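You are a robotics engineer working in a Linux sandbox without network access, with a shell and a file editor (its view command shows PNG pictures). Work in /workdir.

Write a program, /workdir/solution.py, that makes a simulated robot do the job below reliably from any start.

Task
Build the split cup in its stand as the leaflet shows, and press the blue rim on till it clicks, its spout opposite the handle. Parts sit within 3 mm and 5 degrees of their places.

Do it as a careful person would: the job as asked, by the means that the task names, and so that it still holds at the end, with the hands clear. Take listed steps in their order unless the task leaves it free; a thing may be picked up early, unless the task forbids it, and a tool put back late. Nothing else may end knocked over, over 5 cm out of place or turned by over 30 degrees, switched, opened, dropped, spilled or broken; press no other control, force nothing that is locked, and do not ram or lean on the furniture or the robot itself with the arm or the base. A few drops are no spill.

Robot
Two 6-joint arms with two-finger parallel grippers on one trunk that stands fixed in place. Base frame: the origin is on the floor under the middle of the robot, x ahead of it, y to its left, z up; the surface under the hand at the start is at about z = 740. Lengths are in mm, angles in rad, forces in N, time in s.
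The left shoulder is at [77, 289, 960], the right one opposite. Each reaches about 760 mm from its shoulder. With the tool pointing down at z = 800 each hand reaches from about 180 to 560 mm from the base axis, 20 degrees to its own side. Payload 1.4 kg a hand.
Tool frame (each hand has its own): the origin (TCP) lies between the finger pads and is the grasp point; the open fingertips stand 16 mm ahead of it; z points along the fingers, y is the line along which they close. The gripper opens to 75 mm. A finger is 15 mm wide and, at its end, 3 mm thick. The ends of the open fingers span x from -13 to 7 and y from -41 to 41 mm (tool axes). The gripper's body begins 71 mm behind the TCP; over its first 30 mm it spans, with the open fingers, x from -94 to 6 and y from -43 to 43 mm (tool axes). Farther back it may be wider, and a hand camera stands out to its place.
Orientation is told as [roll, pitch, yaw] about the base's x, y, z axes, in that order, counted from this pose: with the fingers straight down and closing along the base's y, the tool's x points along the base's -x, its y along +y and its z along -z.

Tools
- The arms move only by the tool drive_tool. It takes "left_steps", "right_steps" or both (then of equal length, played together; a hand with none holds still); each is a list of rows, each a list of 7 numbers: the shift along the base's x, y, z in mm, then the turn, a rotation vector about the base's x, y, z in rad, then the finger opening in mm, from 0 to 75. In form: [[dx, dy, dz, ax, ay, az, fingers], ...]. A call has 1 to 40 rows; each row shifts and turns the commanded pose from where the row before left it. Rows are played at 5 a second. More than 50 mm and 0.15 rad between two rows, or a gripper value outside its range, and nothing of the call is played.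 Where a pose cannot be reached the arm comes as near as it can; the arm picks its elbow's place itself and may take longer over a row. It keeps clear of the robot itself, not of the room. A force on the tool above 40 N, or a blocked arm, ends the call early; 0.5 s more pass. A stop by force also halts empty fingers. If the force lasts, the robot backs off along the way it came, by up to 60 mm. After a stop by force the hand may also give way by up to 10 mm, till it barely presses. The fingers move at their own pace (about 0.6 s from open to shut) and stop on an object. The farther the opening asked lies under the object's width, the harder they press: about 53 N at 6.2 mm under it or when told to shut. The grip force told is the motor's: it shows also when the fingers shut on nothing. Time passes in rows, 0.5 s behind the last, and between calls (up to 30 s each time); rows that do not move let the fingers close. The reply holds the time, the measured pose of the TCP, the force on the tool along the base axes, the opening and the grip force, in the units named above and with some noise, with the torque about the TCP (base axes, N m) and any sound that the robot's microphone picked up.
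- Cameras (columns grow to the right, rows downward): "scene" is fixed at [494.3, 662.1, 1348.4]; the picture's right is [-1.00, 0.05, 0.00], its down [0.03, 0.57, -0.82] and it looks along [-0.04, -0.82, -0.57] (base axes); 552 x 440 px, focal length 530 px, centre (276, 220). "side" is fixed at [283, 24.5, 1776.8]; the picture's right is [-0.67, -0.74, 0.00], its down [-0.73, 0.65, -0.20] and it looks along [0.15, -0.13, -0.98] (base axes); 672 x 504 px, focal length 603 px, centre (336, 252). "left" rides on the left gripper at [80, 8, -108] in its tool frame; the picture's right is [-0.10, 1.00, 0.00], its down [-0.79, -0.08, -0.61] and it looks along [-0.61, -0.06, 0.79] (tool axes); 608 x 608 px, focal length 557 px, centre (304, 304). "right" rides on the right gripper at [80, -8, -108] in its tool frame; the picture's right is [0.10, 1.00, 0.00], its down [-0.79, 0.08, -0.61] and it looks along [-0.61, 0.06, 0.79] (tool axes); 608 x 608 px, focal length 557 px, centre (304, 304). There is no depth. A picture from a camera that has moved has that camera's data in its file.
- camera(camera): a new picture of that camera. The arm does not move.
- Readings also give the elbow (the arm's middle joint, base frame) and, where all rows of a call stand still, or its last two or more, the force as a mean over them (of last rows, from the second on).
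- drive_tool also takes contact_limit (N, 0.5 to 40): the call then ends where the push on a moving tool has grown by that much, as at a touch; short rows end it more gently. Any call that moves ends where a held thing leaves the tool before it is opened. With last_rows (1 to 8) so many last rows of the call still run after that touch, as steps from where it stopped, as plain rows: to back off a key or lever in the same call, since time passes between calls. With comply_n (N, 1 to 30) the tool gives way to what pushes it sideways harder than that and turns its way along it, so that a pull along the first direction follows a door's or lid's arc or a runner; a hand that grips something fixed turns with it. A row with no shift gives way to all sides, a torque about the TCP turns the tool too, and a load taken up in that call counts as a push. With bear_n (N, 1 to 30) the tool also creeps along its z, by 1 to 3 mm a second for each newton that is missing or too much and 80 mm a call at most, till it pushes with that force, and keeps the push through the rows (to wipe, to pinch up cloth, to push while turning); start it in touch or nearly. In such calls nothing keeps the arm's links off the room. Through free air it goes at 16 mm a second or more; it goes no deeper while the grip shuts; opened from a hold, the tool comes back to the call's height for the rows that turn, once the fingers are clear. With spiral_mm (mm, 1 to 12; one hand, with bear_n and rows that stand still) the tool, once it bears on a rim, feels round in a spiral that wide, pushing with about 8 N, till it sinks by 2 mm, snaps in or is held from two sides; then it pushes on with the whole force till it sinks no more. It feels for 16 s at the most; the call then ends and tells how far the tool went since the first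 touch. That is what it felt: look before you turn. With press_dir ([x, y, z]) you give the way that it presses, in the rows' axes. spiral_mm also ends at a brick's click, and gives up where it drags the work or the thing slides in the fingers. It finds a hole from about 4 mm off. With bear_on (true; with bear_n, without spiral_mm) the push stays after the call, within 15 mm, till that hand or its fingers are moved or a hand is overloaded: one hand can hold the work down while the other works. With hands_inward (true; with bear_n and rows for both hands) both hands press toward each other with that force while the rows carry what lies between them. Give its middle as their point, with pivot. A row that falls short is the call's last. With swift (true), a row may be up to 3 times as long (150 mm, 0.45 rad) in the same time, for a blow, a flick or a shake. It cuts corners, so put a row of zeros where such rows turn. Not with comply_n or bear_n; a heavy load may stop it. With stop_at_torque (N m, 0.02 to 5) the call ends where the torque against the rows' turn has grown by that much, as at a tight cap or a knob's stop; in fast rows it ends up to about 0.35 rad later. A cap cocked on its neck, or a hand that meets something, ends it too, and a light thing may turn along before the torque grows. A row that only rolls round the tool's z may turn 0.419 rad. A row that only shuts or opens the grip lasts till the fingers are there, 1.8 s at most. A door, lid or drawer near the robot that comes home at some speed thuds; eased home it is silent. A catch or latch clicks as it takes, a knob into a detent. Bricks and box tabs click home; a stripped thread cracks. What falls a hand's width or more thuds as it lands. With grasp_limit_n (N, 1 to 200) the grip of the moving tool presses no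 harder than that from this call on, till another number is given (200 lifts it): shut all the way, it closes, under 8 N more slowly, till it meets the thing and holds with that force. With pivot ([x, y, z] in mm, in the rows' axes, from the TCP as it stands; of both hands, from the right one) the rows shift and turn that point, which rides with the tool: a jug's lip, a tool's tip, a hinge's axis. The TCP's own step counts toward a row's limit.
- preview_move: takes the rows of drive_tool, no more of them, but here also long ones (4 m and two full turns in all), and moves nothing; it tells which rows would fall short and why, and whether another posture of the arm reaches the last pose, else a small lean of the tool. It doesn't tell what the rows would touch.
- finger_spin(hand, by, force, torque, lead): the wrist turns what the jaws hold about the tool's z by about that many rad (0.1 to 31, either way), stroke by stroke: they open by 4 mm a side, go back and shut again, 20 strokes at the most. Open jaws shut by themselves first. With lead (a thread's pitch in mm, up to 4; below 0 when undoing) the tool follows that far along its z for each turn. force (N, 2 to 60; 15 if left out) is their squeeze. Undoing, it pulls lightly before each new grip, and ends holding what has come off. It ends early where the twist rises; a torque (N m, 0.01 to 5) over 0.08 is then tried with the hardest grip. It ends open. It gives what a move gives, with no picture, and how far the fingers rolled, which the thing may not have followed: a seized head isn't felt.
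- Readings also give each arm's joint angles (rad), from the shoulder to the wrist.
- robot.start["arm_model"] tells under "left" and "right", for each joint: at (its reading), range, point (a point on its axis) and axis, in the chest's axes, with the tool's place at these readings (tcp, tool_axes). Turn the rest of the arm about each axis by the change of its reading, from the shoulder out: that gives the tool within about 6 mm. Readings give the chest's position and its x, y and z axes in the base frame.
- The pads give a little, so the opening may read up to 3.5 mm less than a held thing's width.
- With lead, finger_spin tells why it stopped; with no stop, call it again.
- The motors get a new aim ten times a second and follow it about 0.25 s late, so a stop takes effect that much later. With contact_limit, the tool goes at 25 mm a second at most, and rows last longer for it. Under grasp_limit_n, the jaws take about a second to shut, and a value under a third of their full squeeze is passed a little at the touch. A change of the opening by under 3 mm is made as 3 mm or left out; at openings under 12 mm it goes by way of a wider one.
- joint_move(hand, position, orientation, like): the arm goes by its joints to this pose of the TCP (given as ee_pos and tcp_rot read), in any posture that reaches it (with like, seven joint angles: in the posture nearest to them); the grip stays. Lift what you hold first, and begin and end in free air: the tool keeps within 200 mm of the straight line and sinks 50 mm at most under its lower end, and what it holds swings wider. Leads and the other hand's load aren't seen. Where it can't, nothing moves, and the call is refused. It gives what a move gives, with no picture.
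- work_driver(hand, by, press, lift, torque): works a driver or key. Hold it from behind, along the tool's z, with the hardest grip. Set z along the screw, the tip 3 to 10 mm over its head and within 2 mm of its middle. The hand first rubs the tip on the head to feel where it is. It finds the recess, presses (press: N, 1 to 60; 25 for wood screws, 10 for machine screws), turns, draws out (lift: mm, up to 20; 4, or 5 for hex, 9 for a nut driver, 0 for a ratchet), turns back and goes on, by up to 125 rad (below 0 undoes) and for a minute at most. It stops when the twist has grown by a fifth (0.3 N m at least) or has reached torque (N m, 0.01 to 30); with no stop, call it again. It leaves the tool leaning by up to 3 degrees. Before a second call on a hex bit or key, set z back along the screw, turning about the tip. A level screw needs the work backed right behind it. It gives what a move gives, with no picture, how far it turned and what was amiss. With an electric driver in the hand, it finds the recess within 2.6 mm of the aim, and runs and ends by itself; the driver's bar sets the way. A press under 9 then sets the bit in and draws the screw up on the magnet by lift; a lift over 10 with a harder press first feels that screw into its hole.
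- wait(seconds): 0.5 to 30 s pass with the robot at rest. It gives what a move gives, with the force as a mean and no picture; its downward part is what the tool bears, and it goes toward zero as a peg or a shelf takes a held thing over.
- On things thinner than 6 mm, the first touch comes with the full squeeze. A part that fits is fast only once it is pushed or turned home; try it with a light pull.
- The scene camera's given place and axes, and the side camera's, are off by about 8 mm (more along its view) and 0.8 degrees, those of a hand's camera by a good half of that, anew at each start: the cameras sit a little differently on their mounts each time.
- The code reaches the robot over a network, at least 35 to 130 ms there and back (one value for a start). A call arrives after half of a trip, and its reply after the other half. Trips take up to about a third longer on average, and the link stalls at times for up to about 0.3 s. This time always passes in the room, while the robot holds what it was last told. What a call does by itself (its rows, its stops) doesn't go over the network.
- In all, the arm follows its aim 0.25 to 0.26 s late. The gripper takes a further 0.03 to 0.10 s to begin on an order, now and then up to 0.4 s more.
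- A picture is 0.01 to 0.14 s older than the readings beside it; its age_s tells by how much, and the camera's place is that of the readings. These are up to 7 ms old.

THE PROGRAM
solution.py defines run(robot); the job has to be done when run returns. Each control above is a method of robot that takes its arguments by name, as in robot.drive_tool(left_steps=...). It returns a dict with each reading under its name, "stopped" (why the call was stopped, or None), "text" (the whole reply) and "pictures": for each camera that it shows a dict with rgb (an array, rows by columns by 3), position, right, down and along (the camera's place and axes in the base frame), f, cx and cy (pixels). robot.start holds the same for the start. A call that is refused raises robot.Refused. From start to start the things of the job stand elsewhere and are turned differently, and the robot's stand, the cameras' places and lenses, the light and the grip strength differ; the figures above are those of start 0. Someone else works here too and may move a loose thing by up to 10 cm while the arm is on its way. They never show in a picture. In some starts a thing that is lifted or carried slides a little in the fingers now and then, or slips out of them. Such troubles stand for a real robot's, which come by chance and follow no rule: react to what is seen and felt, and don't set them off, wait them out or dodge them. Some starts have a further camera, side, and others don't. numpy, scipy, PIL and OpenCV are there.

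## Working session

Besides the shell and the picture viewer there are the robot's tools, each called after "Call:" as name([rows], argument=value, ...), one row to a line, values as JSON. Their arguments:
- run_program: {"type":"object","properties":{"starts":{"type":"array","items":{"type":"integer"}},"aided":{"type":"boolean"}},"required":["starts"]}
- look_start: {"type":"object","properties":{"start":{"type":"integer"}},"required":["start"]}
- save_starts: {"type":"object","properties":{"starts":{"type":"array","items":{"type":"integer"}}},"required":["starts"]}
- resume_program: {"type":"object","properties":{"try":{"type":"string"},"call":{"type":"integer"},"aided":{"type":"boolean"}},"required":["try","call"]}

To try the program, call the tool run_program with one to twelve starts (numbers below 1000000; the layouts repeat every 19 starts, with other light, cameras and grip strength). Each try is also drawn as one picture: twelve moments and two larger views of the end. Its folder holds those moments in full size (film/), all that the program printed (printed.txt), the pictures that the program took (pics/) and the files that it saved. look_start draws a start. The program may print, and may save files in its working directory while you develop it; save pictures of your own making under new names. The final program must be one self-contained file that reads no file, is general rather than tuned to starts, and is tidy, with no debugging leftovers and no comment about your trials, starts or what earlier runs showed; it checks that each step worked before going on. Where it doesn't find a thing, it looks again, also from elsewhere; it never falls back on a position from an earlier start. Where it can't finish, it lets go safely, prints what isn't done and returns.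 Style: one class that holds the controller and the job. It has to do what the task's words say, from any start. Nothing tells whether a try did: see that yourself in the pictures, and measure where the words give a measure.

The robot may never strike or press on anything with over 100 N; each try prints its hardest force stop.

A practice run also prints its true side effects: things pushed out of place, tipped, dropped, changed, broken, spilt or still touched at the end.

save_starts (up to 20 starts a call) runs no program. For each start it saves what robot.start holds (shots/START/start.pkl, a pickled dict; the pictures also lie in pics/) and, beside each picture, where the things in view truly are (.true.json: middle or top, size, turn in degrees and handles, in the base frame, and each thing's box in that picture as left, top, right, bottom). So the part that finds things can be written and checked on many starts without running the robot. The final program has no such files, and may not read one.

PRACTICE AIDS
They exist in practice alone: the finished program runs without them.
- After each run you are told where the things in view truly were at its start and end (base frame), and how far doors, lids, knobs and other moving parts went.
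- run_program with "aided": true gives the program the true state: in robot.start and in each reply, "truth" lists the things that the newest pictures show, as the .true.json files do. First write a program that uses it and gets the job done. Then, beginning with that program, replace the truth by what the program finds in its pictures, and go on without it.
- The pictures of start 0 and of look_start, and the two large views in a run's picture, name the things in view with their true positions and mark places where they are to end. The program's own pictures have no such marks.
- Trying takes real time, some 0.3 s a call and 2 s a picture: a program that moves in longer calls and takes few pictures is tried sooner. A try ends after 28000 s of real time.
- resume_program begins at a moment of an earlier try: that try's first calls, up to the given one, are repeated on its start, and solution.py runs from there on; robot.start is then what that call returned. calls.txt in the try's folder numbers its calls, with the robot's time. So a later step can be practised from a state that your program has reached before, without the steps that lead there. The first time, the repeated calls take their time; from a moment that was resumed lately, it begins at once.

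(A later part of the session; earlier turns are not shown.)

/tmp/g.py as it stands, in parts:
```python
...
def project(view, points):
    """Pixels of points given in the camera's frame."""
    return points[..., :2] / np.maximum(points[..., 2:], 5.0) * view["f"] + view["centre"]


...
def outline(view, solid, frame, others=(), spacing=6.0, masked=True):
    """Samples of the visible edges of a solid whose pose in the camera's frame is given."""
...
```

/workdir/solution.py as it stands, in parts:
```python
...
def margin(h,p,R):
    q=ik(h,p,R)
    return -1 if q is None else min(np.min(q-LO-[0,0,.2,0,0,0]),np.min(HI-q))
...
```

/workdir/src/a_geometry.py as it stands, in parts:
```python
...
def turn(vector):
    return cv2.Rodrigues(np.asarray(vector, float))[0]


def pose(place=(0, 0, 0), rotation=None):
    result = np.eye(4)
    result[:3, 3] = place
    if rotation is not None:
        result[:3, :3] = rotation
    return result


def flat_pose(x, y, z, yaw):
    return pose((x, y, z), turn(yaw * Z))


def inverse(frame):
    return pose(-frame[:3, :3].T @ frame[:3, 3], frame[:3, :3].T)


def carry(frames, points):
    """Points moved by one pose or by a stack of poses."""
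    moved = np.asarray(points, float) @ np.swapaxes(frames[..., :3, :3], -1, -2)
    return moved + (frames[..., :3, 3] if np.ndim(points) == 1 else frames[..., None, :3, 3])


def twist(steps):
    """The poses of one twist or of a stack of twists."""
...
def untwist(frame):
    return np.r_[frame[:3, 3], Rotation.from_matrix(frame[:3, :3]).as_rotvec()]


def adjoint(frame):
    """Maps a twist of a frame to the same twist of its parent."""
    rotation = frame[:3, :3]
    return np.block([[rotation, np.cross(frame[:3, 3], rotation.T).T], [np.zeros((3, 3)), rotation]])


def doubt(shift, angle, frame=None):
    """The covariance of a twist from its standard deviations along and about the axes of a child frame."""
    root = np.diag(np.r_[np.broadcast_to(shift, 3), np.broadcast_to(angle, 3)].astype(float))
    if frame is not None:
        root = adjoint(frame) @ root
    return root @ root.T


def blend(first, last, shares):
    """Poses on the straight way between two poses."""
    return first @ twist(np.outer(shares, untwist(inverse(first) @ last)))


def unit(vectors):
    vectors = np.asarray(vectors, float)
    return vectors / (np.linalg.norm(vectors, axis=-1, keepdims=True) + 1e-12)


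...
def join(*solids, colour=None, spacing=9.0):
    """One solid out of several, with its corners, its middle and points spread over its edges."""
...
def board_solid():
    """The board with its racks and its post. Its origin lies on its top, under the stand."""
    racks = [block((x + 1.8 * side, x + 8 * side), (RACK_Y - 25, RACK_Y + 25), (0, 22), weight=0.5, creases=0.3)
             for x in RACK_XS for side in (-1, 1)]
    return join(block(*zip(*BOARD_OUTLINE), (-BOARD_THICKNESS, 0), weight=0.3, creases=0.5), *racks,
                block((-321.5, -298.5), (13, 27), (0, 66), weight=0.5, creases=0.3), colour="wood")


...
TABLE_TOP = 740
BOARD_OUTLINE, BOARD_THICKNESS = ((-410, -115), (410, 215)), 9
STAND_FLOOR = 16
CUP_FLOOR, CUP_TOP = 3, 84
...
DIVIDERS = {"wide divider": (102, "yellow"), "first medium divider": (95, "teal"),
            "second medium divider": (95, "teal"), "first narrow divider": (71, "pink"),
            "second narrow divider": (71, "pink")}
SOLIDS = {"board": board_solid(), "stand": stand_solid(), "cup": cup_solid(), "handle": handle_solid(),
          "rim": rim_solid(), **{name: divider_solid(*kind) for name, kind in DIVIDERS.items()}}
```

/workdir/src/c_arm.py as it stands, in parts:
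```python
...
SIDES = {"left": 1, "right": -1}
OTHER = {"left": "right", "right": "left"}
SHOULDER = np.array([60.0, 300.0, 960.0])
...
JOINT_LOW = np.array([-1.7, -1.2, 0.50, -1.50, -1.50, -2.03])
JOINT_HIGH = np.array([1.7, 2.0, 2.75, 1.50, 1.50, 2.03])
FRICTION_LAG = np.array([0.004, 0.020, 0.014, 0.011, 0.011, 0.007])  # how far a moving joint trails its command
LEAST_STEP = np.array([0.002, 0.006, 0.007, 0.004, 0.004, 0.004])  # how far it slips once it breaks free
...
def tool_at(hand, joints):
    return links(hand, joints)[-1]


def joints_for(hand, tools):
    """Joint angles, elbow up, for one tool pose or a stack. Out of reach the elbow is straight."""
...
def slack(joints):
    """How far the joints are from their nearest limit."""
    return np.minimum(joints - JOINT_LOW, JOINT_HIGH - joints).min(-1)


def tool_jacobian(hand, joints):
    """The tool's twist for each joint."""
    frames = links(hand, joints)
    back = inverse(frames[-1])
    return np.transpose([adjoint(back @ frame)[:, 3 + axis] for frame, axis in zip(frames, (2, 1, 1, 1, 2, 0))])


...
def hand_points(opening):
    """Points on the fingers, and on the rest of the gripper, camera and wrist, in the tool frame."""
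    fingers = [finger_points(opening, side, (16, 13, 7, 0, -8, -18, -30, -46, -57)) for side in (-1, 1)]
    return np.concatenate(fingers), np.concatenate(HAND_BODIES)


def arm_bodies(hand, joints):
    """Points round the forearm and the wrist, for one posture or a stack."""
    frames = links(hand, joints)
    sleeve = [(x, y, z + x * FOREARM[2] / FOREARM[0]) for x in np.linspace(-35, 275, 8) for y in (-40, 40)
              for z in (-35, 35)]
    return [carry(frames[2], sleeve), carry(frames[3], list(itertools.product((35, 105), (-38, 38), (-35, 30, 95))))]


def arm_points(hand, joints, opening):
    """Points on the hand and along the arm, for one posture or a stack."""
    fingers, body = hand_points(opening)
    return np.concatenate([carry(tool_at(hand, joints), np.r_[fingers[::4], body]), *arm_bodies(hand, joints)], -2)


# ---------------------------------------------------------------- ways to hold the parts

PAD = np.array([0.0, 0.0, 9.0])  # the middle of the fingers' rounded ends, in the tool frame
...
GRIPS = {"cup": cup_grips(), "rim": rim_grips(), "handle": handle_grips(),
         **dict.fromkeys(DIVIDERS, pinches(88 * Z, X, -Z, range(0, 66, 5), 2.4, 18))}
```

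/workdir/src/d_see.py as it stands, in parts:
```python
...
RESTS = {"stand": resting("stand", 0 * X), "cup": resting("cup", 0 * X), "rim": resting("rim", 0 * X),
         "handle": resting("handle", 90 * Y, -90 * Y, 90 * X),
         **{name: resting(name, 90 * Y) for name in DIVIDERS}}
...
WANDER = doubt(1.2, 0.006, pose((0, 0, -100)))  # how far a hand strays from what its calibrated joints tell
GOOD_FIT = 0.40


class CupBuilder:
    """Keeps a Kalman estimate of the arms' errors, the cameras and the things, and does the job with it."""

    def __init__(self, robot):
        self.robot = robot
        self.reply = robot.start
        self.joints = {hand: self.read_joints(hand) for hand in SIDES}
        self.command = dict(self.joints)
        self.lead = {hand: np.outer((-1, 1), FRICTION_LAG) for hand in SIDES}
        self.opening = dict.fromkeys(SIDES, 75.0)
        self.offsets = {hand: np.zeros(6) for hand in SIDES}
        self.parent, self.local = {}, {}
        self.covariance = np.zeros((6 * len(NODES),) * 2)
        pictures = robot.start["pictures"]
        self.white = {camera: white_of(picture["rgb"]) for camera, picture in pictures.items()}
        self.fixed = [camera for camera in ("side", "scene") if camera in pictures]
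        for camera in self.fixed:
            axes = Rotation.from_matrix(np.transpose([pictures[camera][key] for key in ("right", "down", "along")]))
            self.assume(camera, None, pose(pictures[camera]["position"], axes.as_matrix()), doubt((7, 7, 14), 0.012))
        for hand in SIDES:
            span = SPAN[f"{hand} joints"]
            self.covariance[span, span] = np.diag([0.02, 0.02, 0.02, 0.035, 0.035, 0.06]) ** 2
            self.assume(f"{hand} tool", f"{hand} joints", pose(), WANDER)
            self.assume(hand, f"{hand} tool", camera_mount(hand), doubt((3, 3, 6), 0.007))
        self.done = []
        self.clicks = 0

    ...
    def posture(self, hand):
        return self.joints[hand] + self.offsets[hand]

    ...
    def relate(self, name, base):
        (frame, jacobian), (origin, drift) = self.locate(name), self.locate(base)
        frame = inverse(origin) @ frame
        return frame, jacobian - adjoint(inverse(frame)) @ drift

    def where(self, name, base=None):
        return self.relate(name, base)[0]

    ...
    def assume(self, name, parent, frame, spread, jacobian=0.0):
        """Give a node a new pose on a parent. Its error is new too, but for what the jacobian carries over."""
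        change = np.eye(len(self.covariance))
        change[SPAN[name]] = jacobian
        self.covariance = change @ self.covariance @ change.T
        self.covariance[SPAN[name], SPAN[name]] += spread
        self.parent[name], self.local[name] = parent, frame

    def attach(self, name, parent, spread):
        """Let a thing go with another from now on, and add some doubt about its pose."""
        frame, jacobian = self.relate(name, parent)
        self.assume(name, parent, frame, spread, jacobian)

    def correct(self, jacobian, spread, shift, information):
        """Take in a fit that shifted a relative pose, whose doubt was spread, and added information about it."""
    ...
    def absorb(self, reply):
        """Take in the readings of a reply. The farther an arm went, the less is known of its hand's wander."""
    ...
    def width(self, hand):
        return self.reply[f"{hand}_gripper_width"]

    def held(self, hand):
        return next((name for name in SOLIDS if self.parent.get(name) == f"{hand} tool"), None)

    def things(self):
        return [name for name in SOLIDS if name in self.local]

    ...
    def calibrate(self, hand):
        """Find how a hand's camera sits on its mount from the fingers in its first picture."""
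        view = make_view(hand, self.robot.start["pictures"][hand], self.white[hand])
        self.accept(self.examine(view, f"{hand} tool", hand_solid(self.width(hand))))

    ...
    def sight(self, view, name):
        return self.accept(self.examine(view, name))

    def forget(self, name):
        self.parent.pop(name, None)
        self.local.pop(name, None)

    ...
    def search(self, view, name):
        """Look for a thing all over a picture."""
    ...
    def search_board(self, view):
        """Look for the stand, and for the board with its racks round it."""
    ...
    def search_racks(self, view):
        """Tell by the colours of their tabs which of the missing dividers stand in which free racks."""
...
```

View /workdir/v/a.png

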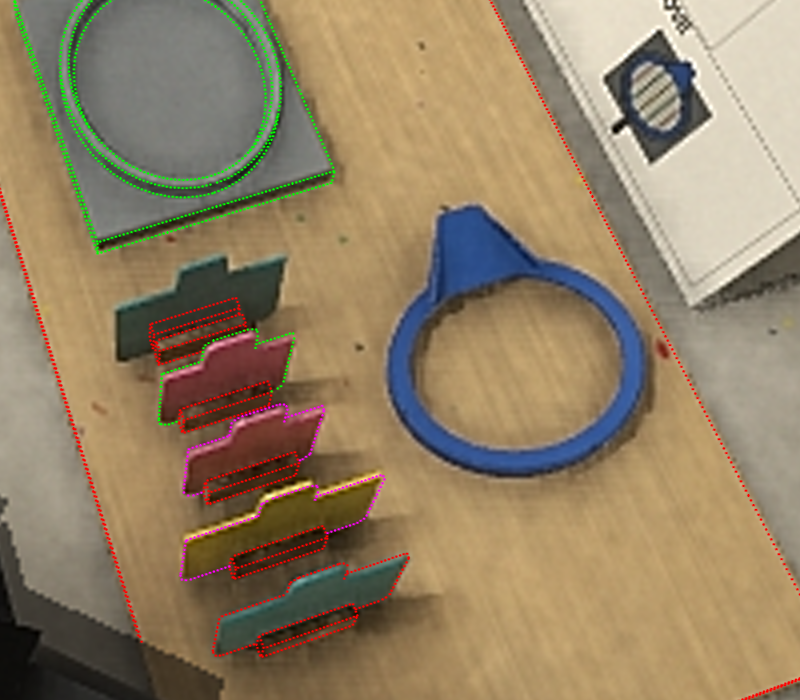

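```bash
cd /workdir && sed -i 's/block((-321.5, -298.5), (13, 27)/block((-341.5, -318.5), (13, 27)/' src/a_geometry.py && cat > src/e_move.py <<'EOF'

    # ------------------------------------------------------------ keeping clear

    def tool_of(self, hand, joints):
        return tool_at(hand, joints + self.offsets[hand]) @ self.local[f"{hand} tool"]

    def joints_of(self, hand, tools):
        return joints_for(hand, tools @ inverse(self.local[f"{hand} tool"])) - self.offsets[hand]

    def relief(self, *omitted):
        """Height maps of what stands on the table: a sharp one, and one with a wide margin."""
        heights = np.full(RELIEF_GRID.shape[:2], TABLE_TOP, np.float32)
        if "board" in self.local:
            along, across, _ = np.moveaxis(carry(self.where(None, "board"), RELIEF_GRID), -1, 0)
            leaflets = 2.5 * (across - BOARD_OUTLINE[1][1] - 8 + 0.5 * np.maximum(np.abs(along) - 330, 0))
            heights[:] = self.where("board")[2, 3] - BOARD_THICKNESS + np.clip(leaflets, 0, 280)
        else:
            heights += 130
        for name in self.things():
            if name not in (*omitted, *map(self.held, SIDES)):
                faces = carry(self.where(name), SOLIDS[name]["faces"])
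                layer = np.zeros_like(heights)
                for face in faces[np.argsort(faces[..., 2].max(1))]:
                    cv2.fillConvexPoly(layer, np.array(relief_cells(face)[::-1], np.int32).T.copy(), face[:, 2].max())
                heights = np.maximum(heights, layer)
        heights[RELIEF_GRID[..., 0] < TRUNK_FRONT] = SHOULDER[2]
        return [cv2.dilate(heights, cv2.getStructuringElement(cv2.MORPH_ELLIPSE, (size, size))) for size in (3, 19)]

    def load_points(self, hand):
        name = self.held(hand)
        return carry(self.local[name], SOLIDS[name]["points"]) if name else np.zeros((0, 3))

    def arm_cloud(self, hand, joints):
        """Points on an arm and on what it holds, for one posture or a stack."""
        return np.concatenate([arm_points(hand, joints + self.offsets[hand], self.opening[hand]),
                               carry(self.tool_of(hand, joints), self.load_points(hand)[::2])], -2)

    def apart(self, hand, clouds, postures=()):
        """How near each cloud of points comes to the other arm, as it stands and in some further postures."""
        other = OTHER[hand]
        tree = cKDTree(self.arm_cloud(other, np.array([self.joints[other], *postures])).reshape(-1, 3))
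        return np.minimum(tree.query(clouds, distance_upper_bound=120)[0].min(-1), 120)

    def route(self, hand, goal):
        """Postures on a way to a goal that keeps clear of the things and of the other arm, or None."""
        start, wide = self.joints[hand], self.relief()[1]
        ends = self.arm_cloud(hand, np.array([start, goal]))
        height, gap = np.minimum(headroom(wide, ends) - 3, 25), min(self.apart(hand, ends[0]) - 5, 50)
        rest = self.joints_of(hand, REST[hand])
        ways = [[start, start + first * RAISE, *middle, goal + last * RAISE, goal]
                for middle in ([], [(start + goal + rest) / 3 + 0.3 * RAISE], [rest + 0.2 * RAISE])
                for first, last in sorted(itertools.product((0, 0.12, 0.3, 0.55), repeat=2), key=sum)]
        for way in ways:
            path = np.concatenate([np.linspace(a, b, 2 + int(np.abs((b - a) / TRAVEL_STEP).max()))[1:]
                                   for a, b in zip(way, way[1:])])
            clouds = self.arm_cloud(hand, path)
            beside_ends = height + 0.3 * np.linalg.norm(clouds[:, None, 0] - ends[:, 0], axis=2)
            if (slack(path).min() > min(slack(start), 0) - 0.01 and self.apart(hand, clouds).min() > gap
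                    and (headroom(wide, clouds) > np.minimum(beside_ends.min(1), 25)).all()):
                return path
        return None

    # ------------------------------------------------------------ moving

    def play(self, hand, commands, **options):
        """Command a series of postures. Tells whether all of them were played."""
        tools = tool_at(hand, [self.command[hand], *np.clip(commands, JOINT_LOW - 0.025, JOINT_HIGH + 0.025)])
        rows = []
        for a, b in zip(tools, tools[1:]):
            step = np.r_[b[:3, 3] - a[:3, 3], untwist(b @ inverse(a))[3:]]
            count = 1 + int(max(np.linalg.norm(step[:3]) / 48, np.linalg.norm(step[3:]) / 0.145))
            rows += [[*(step / count).tolist(), float(self.opening[hand])]] * count
        self.command[hand] = joints_for(hand, tools[-1])
        for first in range(0, len(rows), 40):
            self.absorb(self.robot.drive_tool(**{f"{hand}_steps": rows[first:first + 40]}, **options))
            if self.reply["stopped"] or "short" in self.reply["text"]:
                self.command[hand] = self.joints[hand]
                return False
        return True

    def follow(self, hand, path, free=True):
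        """Lead the joints along a path, each commanded ahead by its friction. In free air that lead is learnt."""
        start = believed = self.joints[hand]
        command, heading, commands = self.command[hand], np.zeros(6), []
        lead = self.lead[hand]
        command = np.clip(command, start + 0.8 * lead[0], start + 0.8 * lead[1])
        for goal in path:
            ahead = goal - believed
            moving = (np.abs(ahead) > 0.6 * LEAST_STEP) | (ahead * heading > 0)
            heading, believed = np.where(moving, np.sign(ahead), heading), np.where(moving, goal, believed)
            command = np.where(moving, goal + np.where(ahead > 0, lead[1], lead[0]), command)
            commands.append(command)
        played = self.play(hand, [*commands, command])
        if played and free:
            for row, sign in enumerate((-1, 1)):
                seen = np.clip(command - self.joints[hand], *np.sort(np.outer((0.1, 2.5), sign * FRICTION_LAG), 0))
                lead[row] += 0.5 * (heading == sign) * (seen - lead[row])
        return played

    def straight(self, hand, tool, step=12.0, free=True):
        now = self.where(f"{hand} tool")
        count = 1 + int(np.linalg.norm(untwist(inverse(now) @ tool) * np.repeat((1, 120), 3)) / step)
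        return self.follow(hand, self.joints_of(hand, blend(now, tool, np.arange(1, count + 1) / count)), free)

    def miss(self, hand, tool, gauge):
        """How far a hand is from a pose, by a gauge that weighs each direction by its tolerance."""
        return gauge @ untwist(inverse(self.where(f"{hand} tool")) @ tool)

    def reach(self, hand, tool, gauge, tries=6):
        """Go straight to a pose, then nudge the few joints that best make up for what friction has left."""
        if np.linalg.norm(self.miss(hand, tool, make_gauge(8, 0.06))) > 1 and not self.straight(hand, tool):
            return False
        for _ in range(tries):
            error = self.miss(hand, tool, gauge)
            if error @ error < 1:
                break
            effect = gauge @ tool_jacobian(hand, self.posture(hand))
            steps = np.linalg.pinv(np.concatenate([effect * JOINT_SETS[:, None], np.tile(8 * np.eye(6), (63, 1, 1))], 1)
                                   )[..., :6] @ error
            steps = JOINT_SETS * np.sign(steps) * np.maximum(np.abs(steps), LEAST_STEP)
            scatter = JOINT_SETS @ ((0.5 * LEAST_STEP * effect) ** 2).sum(0)
            best = steps[(((error - steps @ effect.T) ** 2).sum(1) + scatter).argmin()]
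            if not self.follow(hand, [self.joints[hand] + best]):
                return False
        return True

    def travel(self, hand, goal):
        """Go to a posture through free air; the other arm gives way if it has to."""
        path = self.route(hand, goal)
        if path is None:
            aside = self.route(OTHER[hand], self.joints_of(OTHER[hand], REST[OTHER[hand]]))
            if aside is not None:
                self.follow(OTHER[hand], aside)
            path = self.route(hand, goal)
        if path is None:
            return False
        before = path[-3] if len(path) > 2 else self.joints[hand]
        return self.follow(hand, [*path[:-2], *(goal + (before - goal) * share for share in (0.45, 0.15, 0))])

    def rise(self, hand, height, free=True):
        """Lift a hand straight up, as far as it reaches."""
        tools = [pose(up * Z) @ self.where(f"{hand} tool") for up in np.linspace(height, 0, 12)]
        return self.straight(hand, next((tool for tool in tools if slack(self.joints_of(hand, tool)) > 0), tools[-1]),
                             free=free)

    def set_fingers(self, hand, opening):
        self.opening[hand] = opening
        self.play(hand, [self.command[hand]] * 3)

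    def viewpoint(self, hand, target, wish, distance, postures=()):
        """A free posture from which a hand's camera sees a place from about a direction and a distance, or None."""
        tools = pose(target) @ OUTLOOKS[:, None] @ [pose(-distance * scale * AIM) for scale in (0.85, 1, 1.25, 1.6)]
        eyes = tools.reshape(-1, 4, 4)
        joints = self.joints_of(hand, eyes @ inverse(self.local[hand]))
        lines = eyes[:, :3, 3] - target
        merit = (unit(lines) @ unit(wish) - 0.4 * np.abs(np.log(np.linalg.norm(lines, axis=1) / distance))
                 - 0.025 * np.linalg.norm(joints - self.joints[hand], axis=1))
        usable = np.flatnonzero(slack(joints) > 0.06)
        sharp, wide = self.relief()
        for batch in np.array_split(usable[np.argsort(-merit[usable])], 1 + len(usable) // 100):
            clouds = self.arm_cloud(hand, joints[batch])
            rays = target + unit(lines[batch])[:, None] * np.arange(50, 0.8 * distance, 15)[:, None]
            good = ((headroom(wide, clouds) > 35) & (self.apart(hand, clouds, postures) > 60)
                    & (headroom(sharp, rays) > 0) & (self.apart(hand, rays[:, 2:], postures) > 25))
            if good.any():
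                return joints[batch[good.argmax()]]
        return None

    def watch(self, hand, target, wish, distance, postures=()):
        """Bring a free hand's camera to bear on a place."""
        joints = self.viewpoint(hand, target, wish, distance, postures)
        if joints is None or not self.travel(hand, joints):
            return False
        if self.opening[hand] < 75:
            self.set_fingers(hand, 75)
        return True
EOF
cat > src/f_job.py <<'EOF'

    # ------------------------------------------------------------ finding things

    def middle(self, name):
        return carry(self.where(name), SOLIDS[name]["middle"])

    def look(self, camera, *names):
        """Take a picture and fit some things to it. Gives the view, with what was seen of each."""
        view = self.view(camera)
        view["seen"] = {name: self.sight(view, name) for name in names if name in self.local}
        return view

    def outlooks(self, near=None):
        """Views to search in: those of the fixed cameras, then the hands' from over the table, nearest first."""
        for camera in self.fixed:
            yield self.look(camera, "stand", "board")
        spots = [np.array([x, y, TABLE_TOP]) for x in (520, 350) for y in (100, -100, 300, -300, 480, -480)]
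        if near is not None:
            spots = [near, *sorted(spots, key=lambda spot: np.linalg.norm(spot - near))]
        for spot in spots:
            hand = "left" if spot[1] > 0 else "right"
            if not self.held(hand) and self.watch(hand, spot, Z - 0.3 * X, 400):
                yield self.look(hand, "stand", "board")
        self.withdraw()
        for camera in self.fixed:
            yield self.look(camera, "stand", "board")

    def confirm(self, name):
        """Look at a thing from close by, from up to three sides, till it is seen clearly."""
        place = self.middle(name)
        hand = "left" if place[1] > 0 else "right"
        for wish in ((-0.5, 0.4 * SIDES[hand], 1), (-0.6, -0.5 * SIDES[hand], 1), (-1, 0, 0.8)):
            if self.watch(hand, place, wish, 290):
                view = self.look(hand, *(other for other in ("stand", "cup", "rim", "board") if other != name))
                if name in self.local and name in DIVIDERS and self.sight(view, name) or self.discover(view, name):
                    return True
        self.forget(name)
        return False

    def discover(self, view, name):
        self.forget(name)
        if name in DIVIDERS:
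            self.search_racks(view)
        return name in self.local or self.search(view, name)

    def find(self, name):
        """Find a thing anew."""
        near = np.r_[self.middle(name)[:2], TABLE_TOP] if name in self.local else None
        if not any(self.discover(view, name) and self.confirm(name) for view in self.outlooks(near)):
            raise RuntimeError(f"the {name} was not found")

    def survey(self):
        """Find the board and the parts, and learn the arms' errors by looking at them from several sides."""
        for hand in SIDES:
            self.calibrate(hand)
        if not any(self.search_board(view) for view in self.outlooks()):
            raise RuntimeError("the stand was not found")
        self.withdraw()
        for camera in self.fixed:
            view = self.look(camera, "stand", "board")
            self.search_racks(view)
            for name in ("cup", "rim", "handle"):
                if name not in self.local:
                    self.search(view, name)
        for hand, side in SIDES.items():
            for aside, wish, distance in ((40, (-0.6, 0.3, 1), 420), (190, (-0.5, 0.5, 1), 380), (90, (-1, 0, 0.8), 360)):
                if self.watch(hand, self.middle("stand") + aside * side * Y, np.multiply(wish, (1, side, 1)), distance):
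                    self.search_racks(self.look(hand, "stand", "board", "rim", *DIVIDERS))
        for name in ("cup", "rim", "handle"):
            if not (name in self.local and self.confirm(name)):
                self.find(name)
        for name in DIVIDERS:
            if name not in self.local:
                self.find(name)

    def withdraw(self):
        for hand in SIDES:
            self.travel(hand, self.joints_of(hand, REST[hand]))

    # ------------------------------------------------------------ choosing grips

    def merits(self, name, frames, lift, taking):
        """How well each hand holds a part by each grip, for each of its poses; minus infinity where it cannot."""
        grips = GRIPS[name]
        sharp, wide = self.relief(name)
        tools = np.array(frames)[:, None] @ np.array([grip["tool"] for grip in grips])
        result = np.full((len(frames), len(SIDES), len(grips)), -np.inf)
        for side, hand in enumerate(SIDES):
            joints = self.joints_of(hand, tools)
            spare = np.minimum(slack(joints), slack(self.joints_of(hand, pose(lift * Z) @ tools)))
            for index, grip in enumerate(grips):
                usable = np.flatnonzero(spare[:, index] > 0.03)
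                if len(usable):
                    fingers, body = hand_points(grip["opening"] if taking else grip["width"] + 4)
                    bulk = np.concatenate([carry(tools[usable, index], body), *arm_bodies(hand, joints[usable, index])], 1)
                    fingers = carry(tools[usable, index], fingers)
                    room = headroom(wide, bulk)
                    merit = (grip["merit"] / 2 - 0.6 * np.exp(-spare[usable, index] / 0.1) - 0.3 * np.exp(-np.abs(room) / 20)
                             - 0.1 * (headroom(wide, fingers) < -12))
                    result[usable, side, index] = np.where((room > 6) & (headroom(sharp, fingers) > -2), merit, -np.inf)
        return result

    def free_spots(self, name):
        """Poses in which a part may be put down on the open table, to be taken anew."""
        level = self.where("board")[2, 3] - BOARD_THICKNESS
        room = cv2.distanceTransform((self.relief(name)[0] < level + 3).astype(np.uint8), cv2.DIST_L2, 3) * RELIEF_CELL
        radius = np.linalg.norm(np.sort(np.ptp(SOLIDS[name]["corners"], axis=0))[1:]) / 2
        places = carry(self.where("board"), [(x, BOARD_OUTLINE[0][1] - radius - 14, -BOARD_THICKNESS)
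                                             for x in range(-240, 241, 80)])
        return [flat_pose(*place, yaw) @ rest for place in places[room[relief_cells(places)] > radius]
                for yaw in np.radians(np.arange(0, 360, 30)) for rest in RESTS[name]]

    def plan(self, name):
        """The hand and the grip to take a part with, and a pose to put it down in first if it cannot go straight."""
        parent, goal, depth = GOALS[name]
        here = self.merits(name, [self.where(name)], 120 if name in DIVIDERS else HOVER, True)[0]
        there = self.merits(name, [self.where(parent) @ goal], depth + 25, False)[0]
        merit, spot = here + there, None
        if merit.max() < -0.8:
            spots = self.free_spots(name)
            between = self.merits(name, spots, HOVER, True)
            onward = (between + there).max((1, 2))
            onward = np.maximum(onward, (between + (between + onward[:, None, None]).max(0)).max((1, 2)) - 0.5)
            detours = here + between + onward[:, None, None] - 0.5
            if detours.max() > merit.max():
                index = detours.max((1, 2)).argmax()
                merit, spot = detours[index], spots[index]
        if not np.isfinite(merit.max()):
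            raise RuntimeError(f"the {name} cannot be taken as it lies")
        side, index = np.unravel_index(merit.argmax(), merit.shape)
        return list(SIDES)[side], GRIPS[name][index], spot

    # ------------------------------------------------------------ taking and placing

    def take(self, name, hand, grip):
        """Grip a part where it lies and lift it. Tells whether the hand holds it."""
        def target(up):
            return pose(up * Z) @ self.where(name) @ grip["tool"]

        self.opening[hand] = grip["opening"]
        if not self.travel(hand, self.joints_of(hand, target(HOVER))):
            return False
        for up, tolerance in ((28, 2.0), (0, 1.0), (0, 1.0)):
            if not self.look(hand, name)["seen"][name]:
                self.rise(hand, HOVER)
                return False
            self.reach(hand, target(up), make_gauge(np.array([2.5, 1.2, 2.0]) * tolerance, 0.04, pose(PAD)))
        tool = f"{hand} tool"
        self.set_fingers(hand, 0)
        if not grip["width"] - 4.5 < self.width(hand) < grip["width"] + 4:
            self.set_fingers(hand, grip["opening"])
            self.rise(hand, HOVER)
            return False
        self.attach(name, tool, doubt((1, 3, 1), (0.04, 0.02, 0.05), grip["tool"] @ pose(PAD)))
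        self.seat_in_pads(name, grip)
        top = max(self.middle(other)[2] for other in DIVIDERS) + 120 if name in DIVIDERS else 0
        self.rise(hand, 30, free=False)
        self.rise(hand, np.clip(top - self.middle(name)[2], HOVER - 30, 90))
        return self.holds(hand, [hand])

    def seat_in_pads(self, name, grip):
        """The pads centre what they hold and lay it flat between them."""
        pads = grip["tool"] @ pose(PAD)
        firmness = doubt((50, 0.4, 50), (0.008, 1, 0.01), pads) if name in DIVIDERS else doubt(
            (50, 1.5, 50), (0.05, 1, 0.04), pads)
        frame, jacobian = self.relate(name, self.parent[name])
        spread = self.spread(name, self.parent[name])
        shift = spread @ np.linalg.solve(spread + firmness, untwist(inverse(grip["tool"] @ frame)))
        self.correct(jacobian, spread, shift, np.linalg.inv(firmness))

    def holds(self, hand, cameras, *others):
        """Look at how a hand holds its part, which may have slid, and at other things. Tells whether it is there."""
        name = self.held(hand)
        if name is None:
            return False
        pads = inverse(self.local[name]) @ pose(PAD)
        views = [self.look(camera, *others) for camera in cameras]
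        for slide, swing in ((1.0, 0.015), (6.0, 0.15)):
            self.attach(name, self.parent[name], doubt((slide, slide / 10, slide), (swing / 8, swing, swing / 8), pads))
            seen = [self.sight(view, name) for view in views]
            if False not in seen:
                return True
        return any(seen)

    def let_go(self, hand, parent, grip):
        """Open the fingers just enough, and lift them off the part."""
        name = self.held(hand)
        self.follow(hand, [self.joints[hand]], free=False)
        self.attach(name, parent, doubt(2.5, 0.03, pose(SOLIDS[name]["middle"])))
        self.set_fingers(hand, max(grip["width"] + 9, 13))
        self.rise(hand, 25, free=False)
        self.rise(hand, HOVER - 25)

    def put_down(self, name, hand, grip, spot):
        def target(up):
            return pose(up * Z) @ spot @ inverse(self.local[name])

        if not (self.travel(hand, self.joints_of(hand, target(HOVER))) and self.holds(hand, [hand])):
            return False
        self.reach(hand, target(10), make_gauge(4, 0.03))
        self.straight(hand, target(-2), 6, free=False)
        self.let_go(hand, "board", grip)
        return True

    def offset(self, name):
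        """How far a part is from its place, as a twist in the axes of that place."""
        parent, goal, _ = GOALS[name]
        return untwist(inverse(goal @ ENTRY[name]) @ self.where(name, parent) @ ENTRY[name])

    def insert(self, name, hand, grip):
        """Lower a held part into its place, steering by both hands' cameras."""
        parent, goal, depth = GOALS[name]
        other = OTHER[hand]

        def target(up):
            return self.where(parent) @ pose(up * Z) @ goal @ inverse(self.local[name])

        def gauge(scale):
            return make_gauge(*(scale * np.array(part) for part in AIMING[name]), self.local[name] @ ENTRY[name])

        postures = [self.joints_of(hand, target(up)) for up in (0, depth + 25)]
        mouth = (self.where(parent) @ pose(depth * Z) @ goal @ ENTRY[name])[:3, 3]
        if self.apart(other, self.arm_cloud(other, self.joints[other]), postures) < 55:
            self.travel(other, self.joints_of(other, REST[other]))
        if not self.travel(hand, postures[-1]):
            return False
        watching = self.watch(other, mouth, np.multiply(WATCH_FROM[name], (1, SIDES[other], 1)), 240, postures)
        cameras = [other, hand] if watching else [hand, *self.fixed]
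        if not self.holds(hand, cameras, parent):
            return False
        for _ in range(4):
            for _ in range(4):
                self.reach(hand, target(depth + 7), gauge(1))
                if not self.holds(hand, cameras, parent):
                    return False
                if np.linalg.norm(self.miss(hand, target(depth + 7), gauge(1.4))) < 1:
                    break
            entered = max(depth - 14, 0)
            self.straight(hand, target(entered - 2), 5, free=False)
            if not self.holds(hand, cameras, parent):
                return False
            offset = self.offset(name)
            if offset[2] < entered + 6 and np.abs(offset[:2]).max() < 3 and np.abs(offset[3:]).max() < 0.08:
                break
            self.straight(hand, target(depth + 10), 8, free=False)
        else:
            return False
        for up in np.linspace(entered, 0, 1 + int(np.ceil(entered / 25)))[1:]:
            self.straight(hand, target(up), 7, free=False)
        self.let_go(hand, parent, grip)
        return True

    def inspect(self, name):
        """Look at a part in its place with both hands' cameras. Tells whether it was seen there."""
        parent = GOALS[name][0]
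        return any([self.look(hand, parent, name)["seen"][name] for hand in SIDES])

    def place(self, name):
        for _ in range(8):
            hand, grip, spot = self.plan(name)
            if not self.take(name, hand, grip):
                if self.held(hand):
                    raise RuntimeError("lost")
                self.find(name)
            elif spot is not None:
                self.put_down(name, hand, grip, spot)
                self.confirm(name)
            elif self.insert(name, hand, grip):
                self.inspect(name)
                return
            else:
                raise RuntimeError("insert failed")
        raise RuntimeError(f"the {name} could not be placed")

    def build(self):
        try:
            self.survey()
            for name in GOALS:
                self.place(name)
                self.done.append(name)
            self.withdraw()
        except RuntimeError as trouble:
            print(f"Stopped: {trouble}.")


def run(robot):
    CupBuilder(robot).build()
EOF
python - <<'EOF'
s=open('/workdir/src/d_see.py').read()
s=s.replace('''GOOD_FIT = 0.40
''','''GOOD_FIT = 0.40
HOVER = 60

# In the leaflet's order: what each part goes into, its pose there, and how far above that pose it first meets it.
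GOALS = {"cup": ("stand", pose(STAND_FLOOR * Z), 12.5),
         **{name: ("cup", pose((slot, 0, CUP_FLOOR)), 79) for name, slot in zip(DIVIDERS, (0, 22, -22, 44, -44))},
         "handle": ("cup", pose((0, -84.3, 43.6)), 31.5),
         "rim": ("cup", pose(74.2 * Z), 10)}
ENTRY = {**dict.fromkeys(GOALS, pose()), "handle": pose((0, 20.5, -9.8))}  # the end of each part that enters first
AIMING = {**dict.fromkeys(DIVIDERS, ((0.8, 1.8, 4), (0.03, 0.03, 0.016))),  # how well it has to be aimed
          "cup": ((1.5, 1.5, 4), (0.04, 0.04, 0.02)), "handle": ((1.4, 1.0, 4), (0.04, 0.04, 0.04)),
          "rim": ((1.0, 1.0, 4), (0.03, 0.03, 0.02))}
WATCH_FROM = {**dict.fromkeys(GOALS, (-0.5, 0.7, 0.65)), "cup": (-0.8, 0.5, 0.6), "handle": (-0.6, 0.7, 0.5)}
''')
open('/workdir/src/d_see.py','w').write(s)
s=open('/workdir/src/c_arm.py').read()
s=s.replace('''# ---------------------------------------------------------------- ways to hold''','''def make_gauge(shift, angle, frame=np.eye(4)):
    """Maps a twist of the tool to multiples of tolerances along and about the axes of a frame that rides on it."""
    return adjoint(inverse(frame)) / np.r_[np.broadcast_to(shift, 3), np.broadcast_to(angle, 3)][:, None]


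def relief_cells(points):
    cells = np.rint((points[..., :2] - RELIEF_GRID[0, 0, :2]) / RELIEF_CELL).astype(int)
    return tuple(np.moveaxis(np.clip(cells, 0, np.array(RELIEF_GRID.shape[:2]) - 1), -1, 0))


def headroom(heights, clouds):
    """How far each cloud of points stays above a height map."""
    return (clouds[..., 2] - heights[relief_cells(clouds)]).min(-1)


RELIEF_CELL = 2
RELIEF_GRID = np.moveaxis(np.mgrid[100:900:RELIEF_CELL, -750:750:RELIEF_CELL, TABLE_TOP:TABLE_TOP + 1], 0, -1)[:, :, 0]
TRUNK_FRONT = 130
REST = {hand: pose((290, 400 * side, 1010), turn(0.35 * side * Z) @ turn((np.pi - 0.3) * Y))
        for hand, side in SIDES.items()}
RAISE = np.array([0, -1.0, 0.3, 0, 0, 0])  # a change of posture that lifts the whole hand
TRAVEL_STEP = np.array([0.06, 0.07, 0.08, 0.10, 0.11, 0.13])
JOINT_SETS = np.array(list(itertools.product((0, 1), repeat=6)))[1:]
AIM = unit((0, -0.14, 1))  # the line of sight of a hand's camera that passes well clear of its fingers
OUTLOOKS = twist([np.r_[0, 0, 0, (Rotation.from_euler("ZYZ", angles, degrees=True)
                                  * Rotation.from_rotvec(np.cross(AIM, Z))).as_rotvec()]
                  for angles in itertools.product(range(0, 360, 15), range(112, 180, 13), range(0, 360, 20))])


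# ---------------------------------------------------------------- ways to hold''')
open('/workdir/src/c_arm.py','w').write(s)
EOF
cat > src/z_dev.py <<'EOF'


# ================================================================ DEV ONLY
import pickle, time, traceback, os
np.set_printoptions(precision=1, suppress=True, linewidth=200)
K = np.repeat((1, 1000), 3)
DEV = {"n": 0, "calls": 0, "moves": [], "fits": [], "truth": None, "depth": 0, "pending": [], "states": {}}
TRUE = {"cup": "split cup", "rim": "spout rim", "handle": "cup handle", "stand": "cup stand", "board": "split cup board"}


def say(*a):
    print(" " * DEV["depth"], *a, flush=True)


def overlay(b, view, scale=1):
    im = view["rgb"][..., ::-1].copy()
    edge = cv2.morphologyEx(view["free"], cv2.MORPH_GRADIENT, np.ones((2, 2), np.uint8)) > 0
    im[edge] = (255, 255, 0)
    for name, r in view["fits"].items():
        solid = SOLIDS.get(name)
        if solid is None:
            continue
        o = outline(view, solid, r["frame"], spacing=5)
        for p in project(view, carry(r["frame"], o["points"])):
            cv2.circle(im, (int(p[0] * 16), int(p[1] * 16)), 12, (0, 255, 0) if r["good"] else (0, 0, 255), -1, cv2.LINE_AA, 4)
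    return im


class Spy:
    def __init__(self, robot):
        self.r, self.start, self.Refused = robot, robot.start, robot.Refused

    def __getattr__(self, name):
        def call(**k):
            reply = getattr(self.r, name)(**k)
            DEV["calls"] += 1
            if reply.get("truth"):
                DEV["truth"] = reply["truth"]
            extra = [l for l in reply["text"].split("\n") if not l.startswith(("left", "right", "chest", "time"))]
            if name != "camera" and (reply["stopped"] or extra):
                say("!!", DEV["calls"], reply["stopped"], extra)
            return reply
        return call


class Dev(CupBuilder):
    def flush(self, keep=0):
        while len(DEV["pending"]) > keep:
            v = DEV["pending"].pop(0)
            cv2.imwrite(f"o{v['n']:03d}_{v['camera']}.jpg", overlay(self, v), [1, 88])

    def view(self, camera, picture=None):
        self.flush(3)
        v = super().view(camera, picture)
        DEV["n"] += 1
        v.update(n=DEV["n"], fits={}, rgb=(picture or self.reply["pictures"][camera])["rgb"])
        DEV["pending"].append(v)
        return v

    def examine(self, view, name, solid=None):
        r = super().examine(view, name, solid)
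        DEV["last"] = (view, name)
        return r

    def accept(self, r):
        good = super().accept(r)
        view, name = DEV["last"]
        if r and "n" in view:
            view["fits"][name] = {"frame": r["frame"], "good": good}
            sh = adjoint(inverse(pose(SOLIDS[name]["middle"]))) @ r["shift"] if name in SOLIDS else r["shift"]
            say(f"o{view['n']} {view['camera']} {name} {'ok' if good else 'BAD'} q{r['quality']:.2f} e{r['evidence']:.0f} s{r.get('surprise', 0):.0f}", (sh * K).round(1))
        return good

    def play(self, hand, commands, **o):
        q0, c0 = self.joints[hand], self.command[hand]
        r = super().play(hand, commands, **o)
        DEV["moves"].append((hand, q0, c0, np.array(commands), self.joints[hand], self.reply[hand + "_contact_force"], self.width(hand), DEV["calls"]))
        return r

    def true(self, name):
        ts = [t for t in DEV["truth"] or [] if t["name"] == TRUE.get(name, " ".join(name.split()[-2:]))]
        if not ts or name not in self.local:
            return ""
        t = min(ts, key=lambda t: np.linalg.norm(t["centre"] - self.middle(name)))
        return f"true {t['centre']} {t['yaw']} {t['tilt']} err {self.middle(name) - t['centre']}"

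    def state(self):
        return pickle.dumps({k: v for k, v in self.__dict__.items() if k not in ("robot", "reply")})


def trace(name, before=None, after=None):
    old = getattr(Dev, name)

    def new(self, *a, **k):
        if before:
            say(f"> {name} c{DEV['calls']} t{self.reply['time']:.0f}", before(self, *a, **k))
            DEV["states"][DEV["calls"]] = self.state()
        DEV["depth"] += bool(before)
        try:
            r = old(self, *a, **k)
        finally:
            DEV["depth"] -= bool(before)
        if after:
            out = after(self, r, *a, **k)
            if out is not None:
                say(f"< {name}", out)
        return r
    setattr(Dev, name, new)


def grip_text(s, r, name):
    T = s.where(name) @ r[1]["tool"]
    return f"{r[0]} grip{[g is r[1] for g in GRIPS[name]].index(True)} dir {(T[:3, 2] * 100).round()} spot {None if r[2] is None else r[2][:3].round(1).tolist()}"


for _n in ("place", "take", "insert", "put_down", "find", "confirm", "press_home", "recover"):
    if hasattr(Dev, _n):
        trace(_n, lambda s, n, *a, **k: n, lambda s, r, n, *a, **k: f"{r} {s.middle(n) if n in s.local else None} {s.true(n)}")
trace("survey", lambda s: "", lambda s, r: f"{s.offsets['left'] * 1000} {s.offsets['right'] * 1000}")
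trace("plan", None, grip_text)
trace("reach", None, lambda s, r, h, t, g, **k: f"c{DEV['calls']} {s.miss(h, t, g)}")
trace("straight", None, lambda s, r, h, t, step=0, free=True: None if free else f"c{DEV['calls']} {t[:3, 3] - s.where(h + ' tool')[:3, 3]} F{s.reply[h + '_contact_force']}")
trace("travel", None, lambda s, r, *a: None if r else f"FAILED {a}")
trace("watch", None, lambda s, r, *a: None if r else f"FAILED {a[:4]}")
trace("set_fingers", None, lambda s, r, h, o: f"{h} {o} -> {s.width(h)} {s.reply[h + '_grip_force']}" if o < 75 else None)
trace("holds", None, lambda s, r, h, *a: f"{r} w{s.width(h)} off {s.offset(s.held(h)) * K if s.held(h) else None} {s.true(s.held(h)) if s.held(h) else ''}")
trace("inspect", None, lambda s, r, n, *a: f"{r} off {s.offset(n) * K if n in s.local else None} {s.true(n)}")
trace("let_go", lambda s, *a: "", None)


def run(robot):
    t0 = time.process_time()
    if RESUME:
        b = Dev.__new__(Dev)
        b.__dict__.update(pickle.loads(RESUME[1]))
        b.robot, b.reply = Spy(robot), robot.start
        DEV["calls"] = RESUME[0]
    else:
        b = Dev(Spy(robot))
    try:
        script(b)
    except Exception:
        traceback.print_exc(file=__import__("sys").stdout)
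    b.flush()
    pickle.dump({k: DEV[k] for k in ("moves", "states")}, open("dev.pkl", "wb"))
    print(" " * 3000)
    print("done", b.done, "calls", DEV["calls"], "pics", DEV["n"], "cpu", round(time.process_time() - t0), "t", b.reply["time"])


def script(b):
    b.build()
EOF
cat > build.py <<'EOF'
"""build.py [dev [script.py [run call]]] -> solution.py (and lib.py, importable copy)"""
import sys,pickle,glob
s=''.join(open(f).read() for f in sorted(glob.glob('/workdir/src/[a-y]_*.py')))
if len(sys.argv)>1:
    s+=open('/workdir/src/z_dev.py').read()
    if len(sys.argv)>2: s+='\n\n'+open(sys.argv[2]).read()
    R=None
    if len(sys.argv)>4:
        c=int(sys.argv[4]); R=(c,pickle.load(open(f'/workdir/runs/{sys.argv[3]}/dev.pkl','rb'))['states'][c])
    s+=f'\nRESUME = {R!r}\n'
    open('/workdir/lib.py','w').write(s)
open('/workdir/solution.py','w').write(s)
compile(s,'solution.py','exec')
EOF
python build.py dev && python - <<'EOF'
import time
from lib import *
class R: Refused=Exception
r=R(); r.start=pickle.load(open('shots/4/start.pkl','rb')); b=CupBuilder(r)
v=b.view('side',r.start['pictures']['side']); b.search_board(v); b.search_racks(v)
v=b.view('scene',r.start['pictures']['scene']); b.sight(v,'stand'); b.sight(v,'board'); b.search_racks(v)
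for n in('cup','rim','handle'): b.search(v,n)
print(b.things())
t=time.time(); R_=b.relief(); print('relief',time.time()-t)
for h in SIDES:
    t=time.time(); q=b.joints_of(h,REST[h]); p=b.route(h,q); print(q,len(p),time.time()-t)
    q=b.viewpoint(h,b.middle('stand'),(-.6,.3*SIDES[h],1),420); print(q,time.time()-t)
for n in GOALS:
    t=time.time(); r=b.plan(n); print(n,grip_text(b,r,n),time.time()-t)
    b.assume(n,GOALS[n][0],GOALS[n][1],doubt(1,.01))
EOF
```

```text
['board', 'stand', 'cup', 'handle', 'rim', 'wide divider', 'first medium divider', 'second medium divider', 'first narrow divider', 'second narrow divider']
relief 0.04878115653991699
[ 0.4 -0.2  1.9  1.2 -0.   0.1] 17 0.05307960510253906
[-0.6  0.3  1.5  1.2 -0.1 -0.3] 0.11252880096435547
[-0.4 -0.2  1.9  1.2  0.  -0.1] 7 0.05285930633544922
[0.6 0.3 1.5 1.2 0.1 0.3] 0.1135416030883789
cup left grip97 dir [ 72.  27. -64.] spot None 0.11985659599304199
wide divider right grip7 dir [ 57.  -1. -82.] spot None 0.11544156074523926
first medium divider right grip7 dir [ 57.  -0. -82.] spot None 0.11638426780700684
second medium divider right grip8 dir [ 64.   0. -77.] spot None 0.11759400367736816
first narrow divider right grip6 dir [ 50.   1. -87.] spot None 0.11653685569763184
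second narrow divider right grip8 dir [ 64.   1. -77.] spot None 0.11500930786132812
handle left grip2 dir [ 30. -40. -87.] spot [[-0.0, 0.9, -0.5, 327.6], [-0.0, -0.5, -0.9, 82.0], [-1.0, 0.0, 0.0, 747.5]] 0.5103583335876465
rim right grip241 dir [ 33.  -8. -94.] spot None 0.2627387046813965
```

Call:
run_program(starts=[5], aided=true)

```text
start 5: the program ran to its end; ended at 86 s after 35 calls; force stops 0; side effects: none; picture: runs/007_start5/film.png
truly, at the start (base frame, mm): split cup middle [566.0, 150.0, 791.0], turned -2.0 degrees; wide divider middle [470.0, -305.0, 801.0], turned -90.0 degrees; medium divider middle [470.0, -185.0, 801.0], turned -90.0 degrees; medium divider middle [470.0, -345.0, 801.0], turned -90.0 degrees; narrow divider middle [470.0, -266.0, 801.0], turned -90.0 degrees; narrow divider middle [470.0, -226.0, 801.0], turned -90.0 degrees; cup handle middle [471.0, 332.0, 757.0], turned -48.0 degrees; spout rim middle [630.0, -241.0, 765.0], turned 0.0 degrees; cup stand middle [505.0, -35.0, 763.0], turned -90.0 degrees; split cup board middle [555.0, -35.0, 777.0], turned -90.0 degrees
truly, at the end (base frame, mm): split cup middle [561.0, 157.0, 791.0], turned 4.0 degrees; wide divider middle [470.0, -305.0, 801.0], turned -90.0 degrees; medium divider middle [470.0, -185.0, 801.0], turned -90.0 degrees; medium divider middle [470.0, -345.0, 801.0], turned -90.0 degrees; narrow divider middle [470.0, -266.0, 801.0], turned -90.0 degrees; narrow divider middle [470.0, -226.0, 801.0], turned -90.0 degrees; cup handle middle [471.0, 332.0, 757.0], turned -48.0 degrees; spout rim middle [630.0, -241.0, 765.0], turned 0.0 degrees; cup stand middle [505.0, -35.0, 763.0], turned -90.0 degrees; split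 cup board middle [555.0, -35.0, 777.0], turned -90.0 degrees; split cup leaflet middle [830.0, -35.0, 873.0], turned -90.0 degrees; mailer leaflet middle [824.0, 485.0, 873.0], turned -90.0 degrees
                                                                                                                                                                                                                                                                                                                                                                                                                                                                                                                                                                                                                                                                                                                                                                                                                                                                                                                                                                                                                                                                                                                                                                                                                                                                                                                                                                                                                                                                                                                                                                                                                                                                                                                                                                                                                                                                                                                                                                                                                                                                                                                                                                                                                                                                                         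                                                                                                                                                                                                                                                                   
done [] calls 35 pics 16 cpu 28 t 85.5
```

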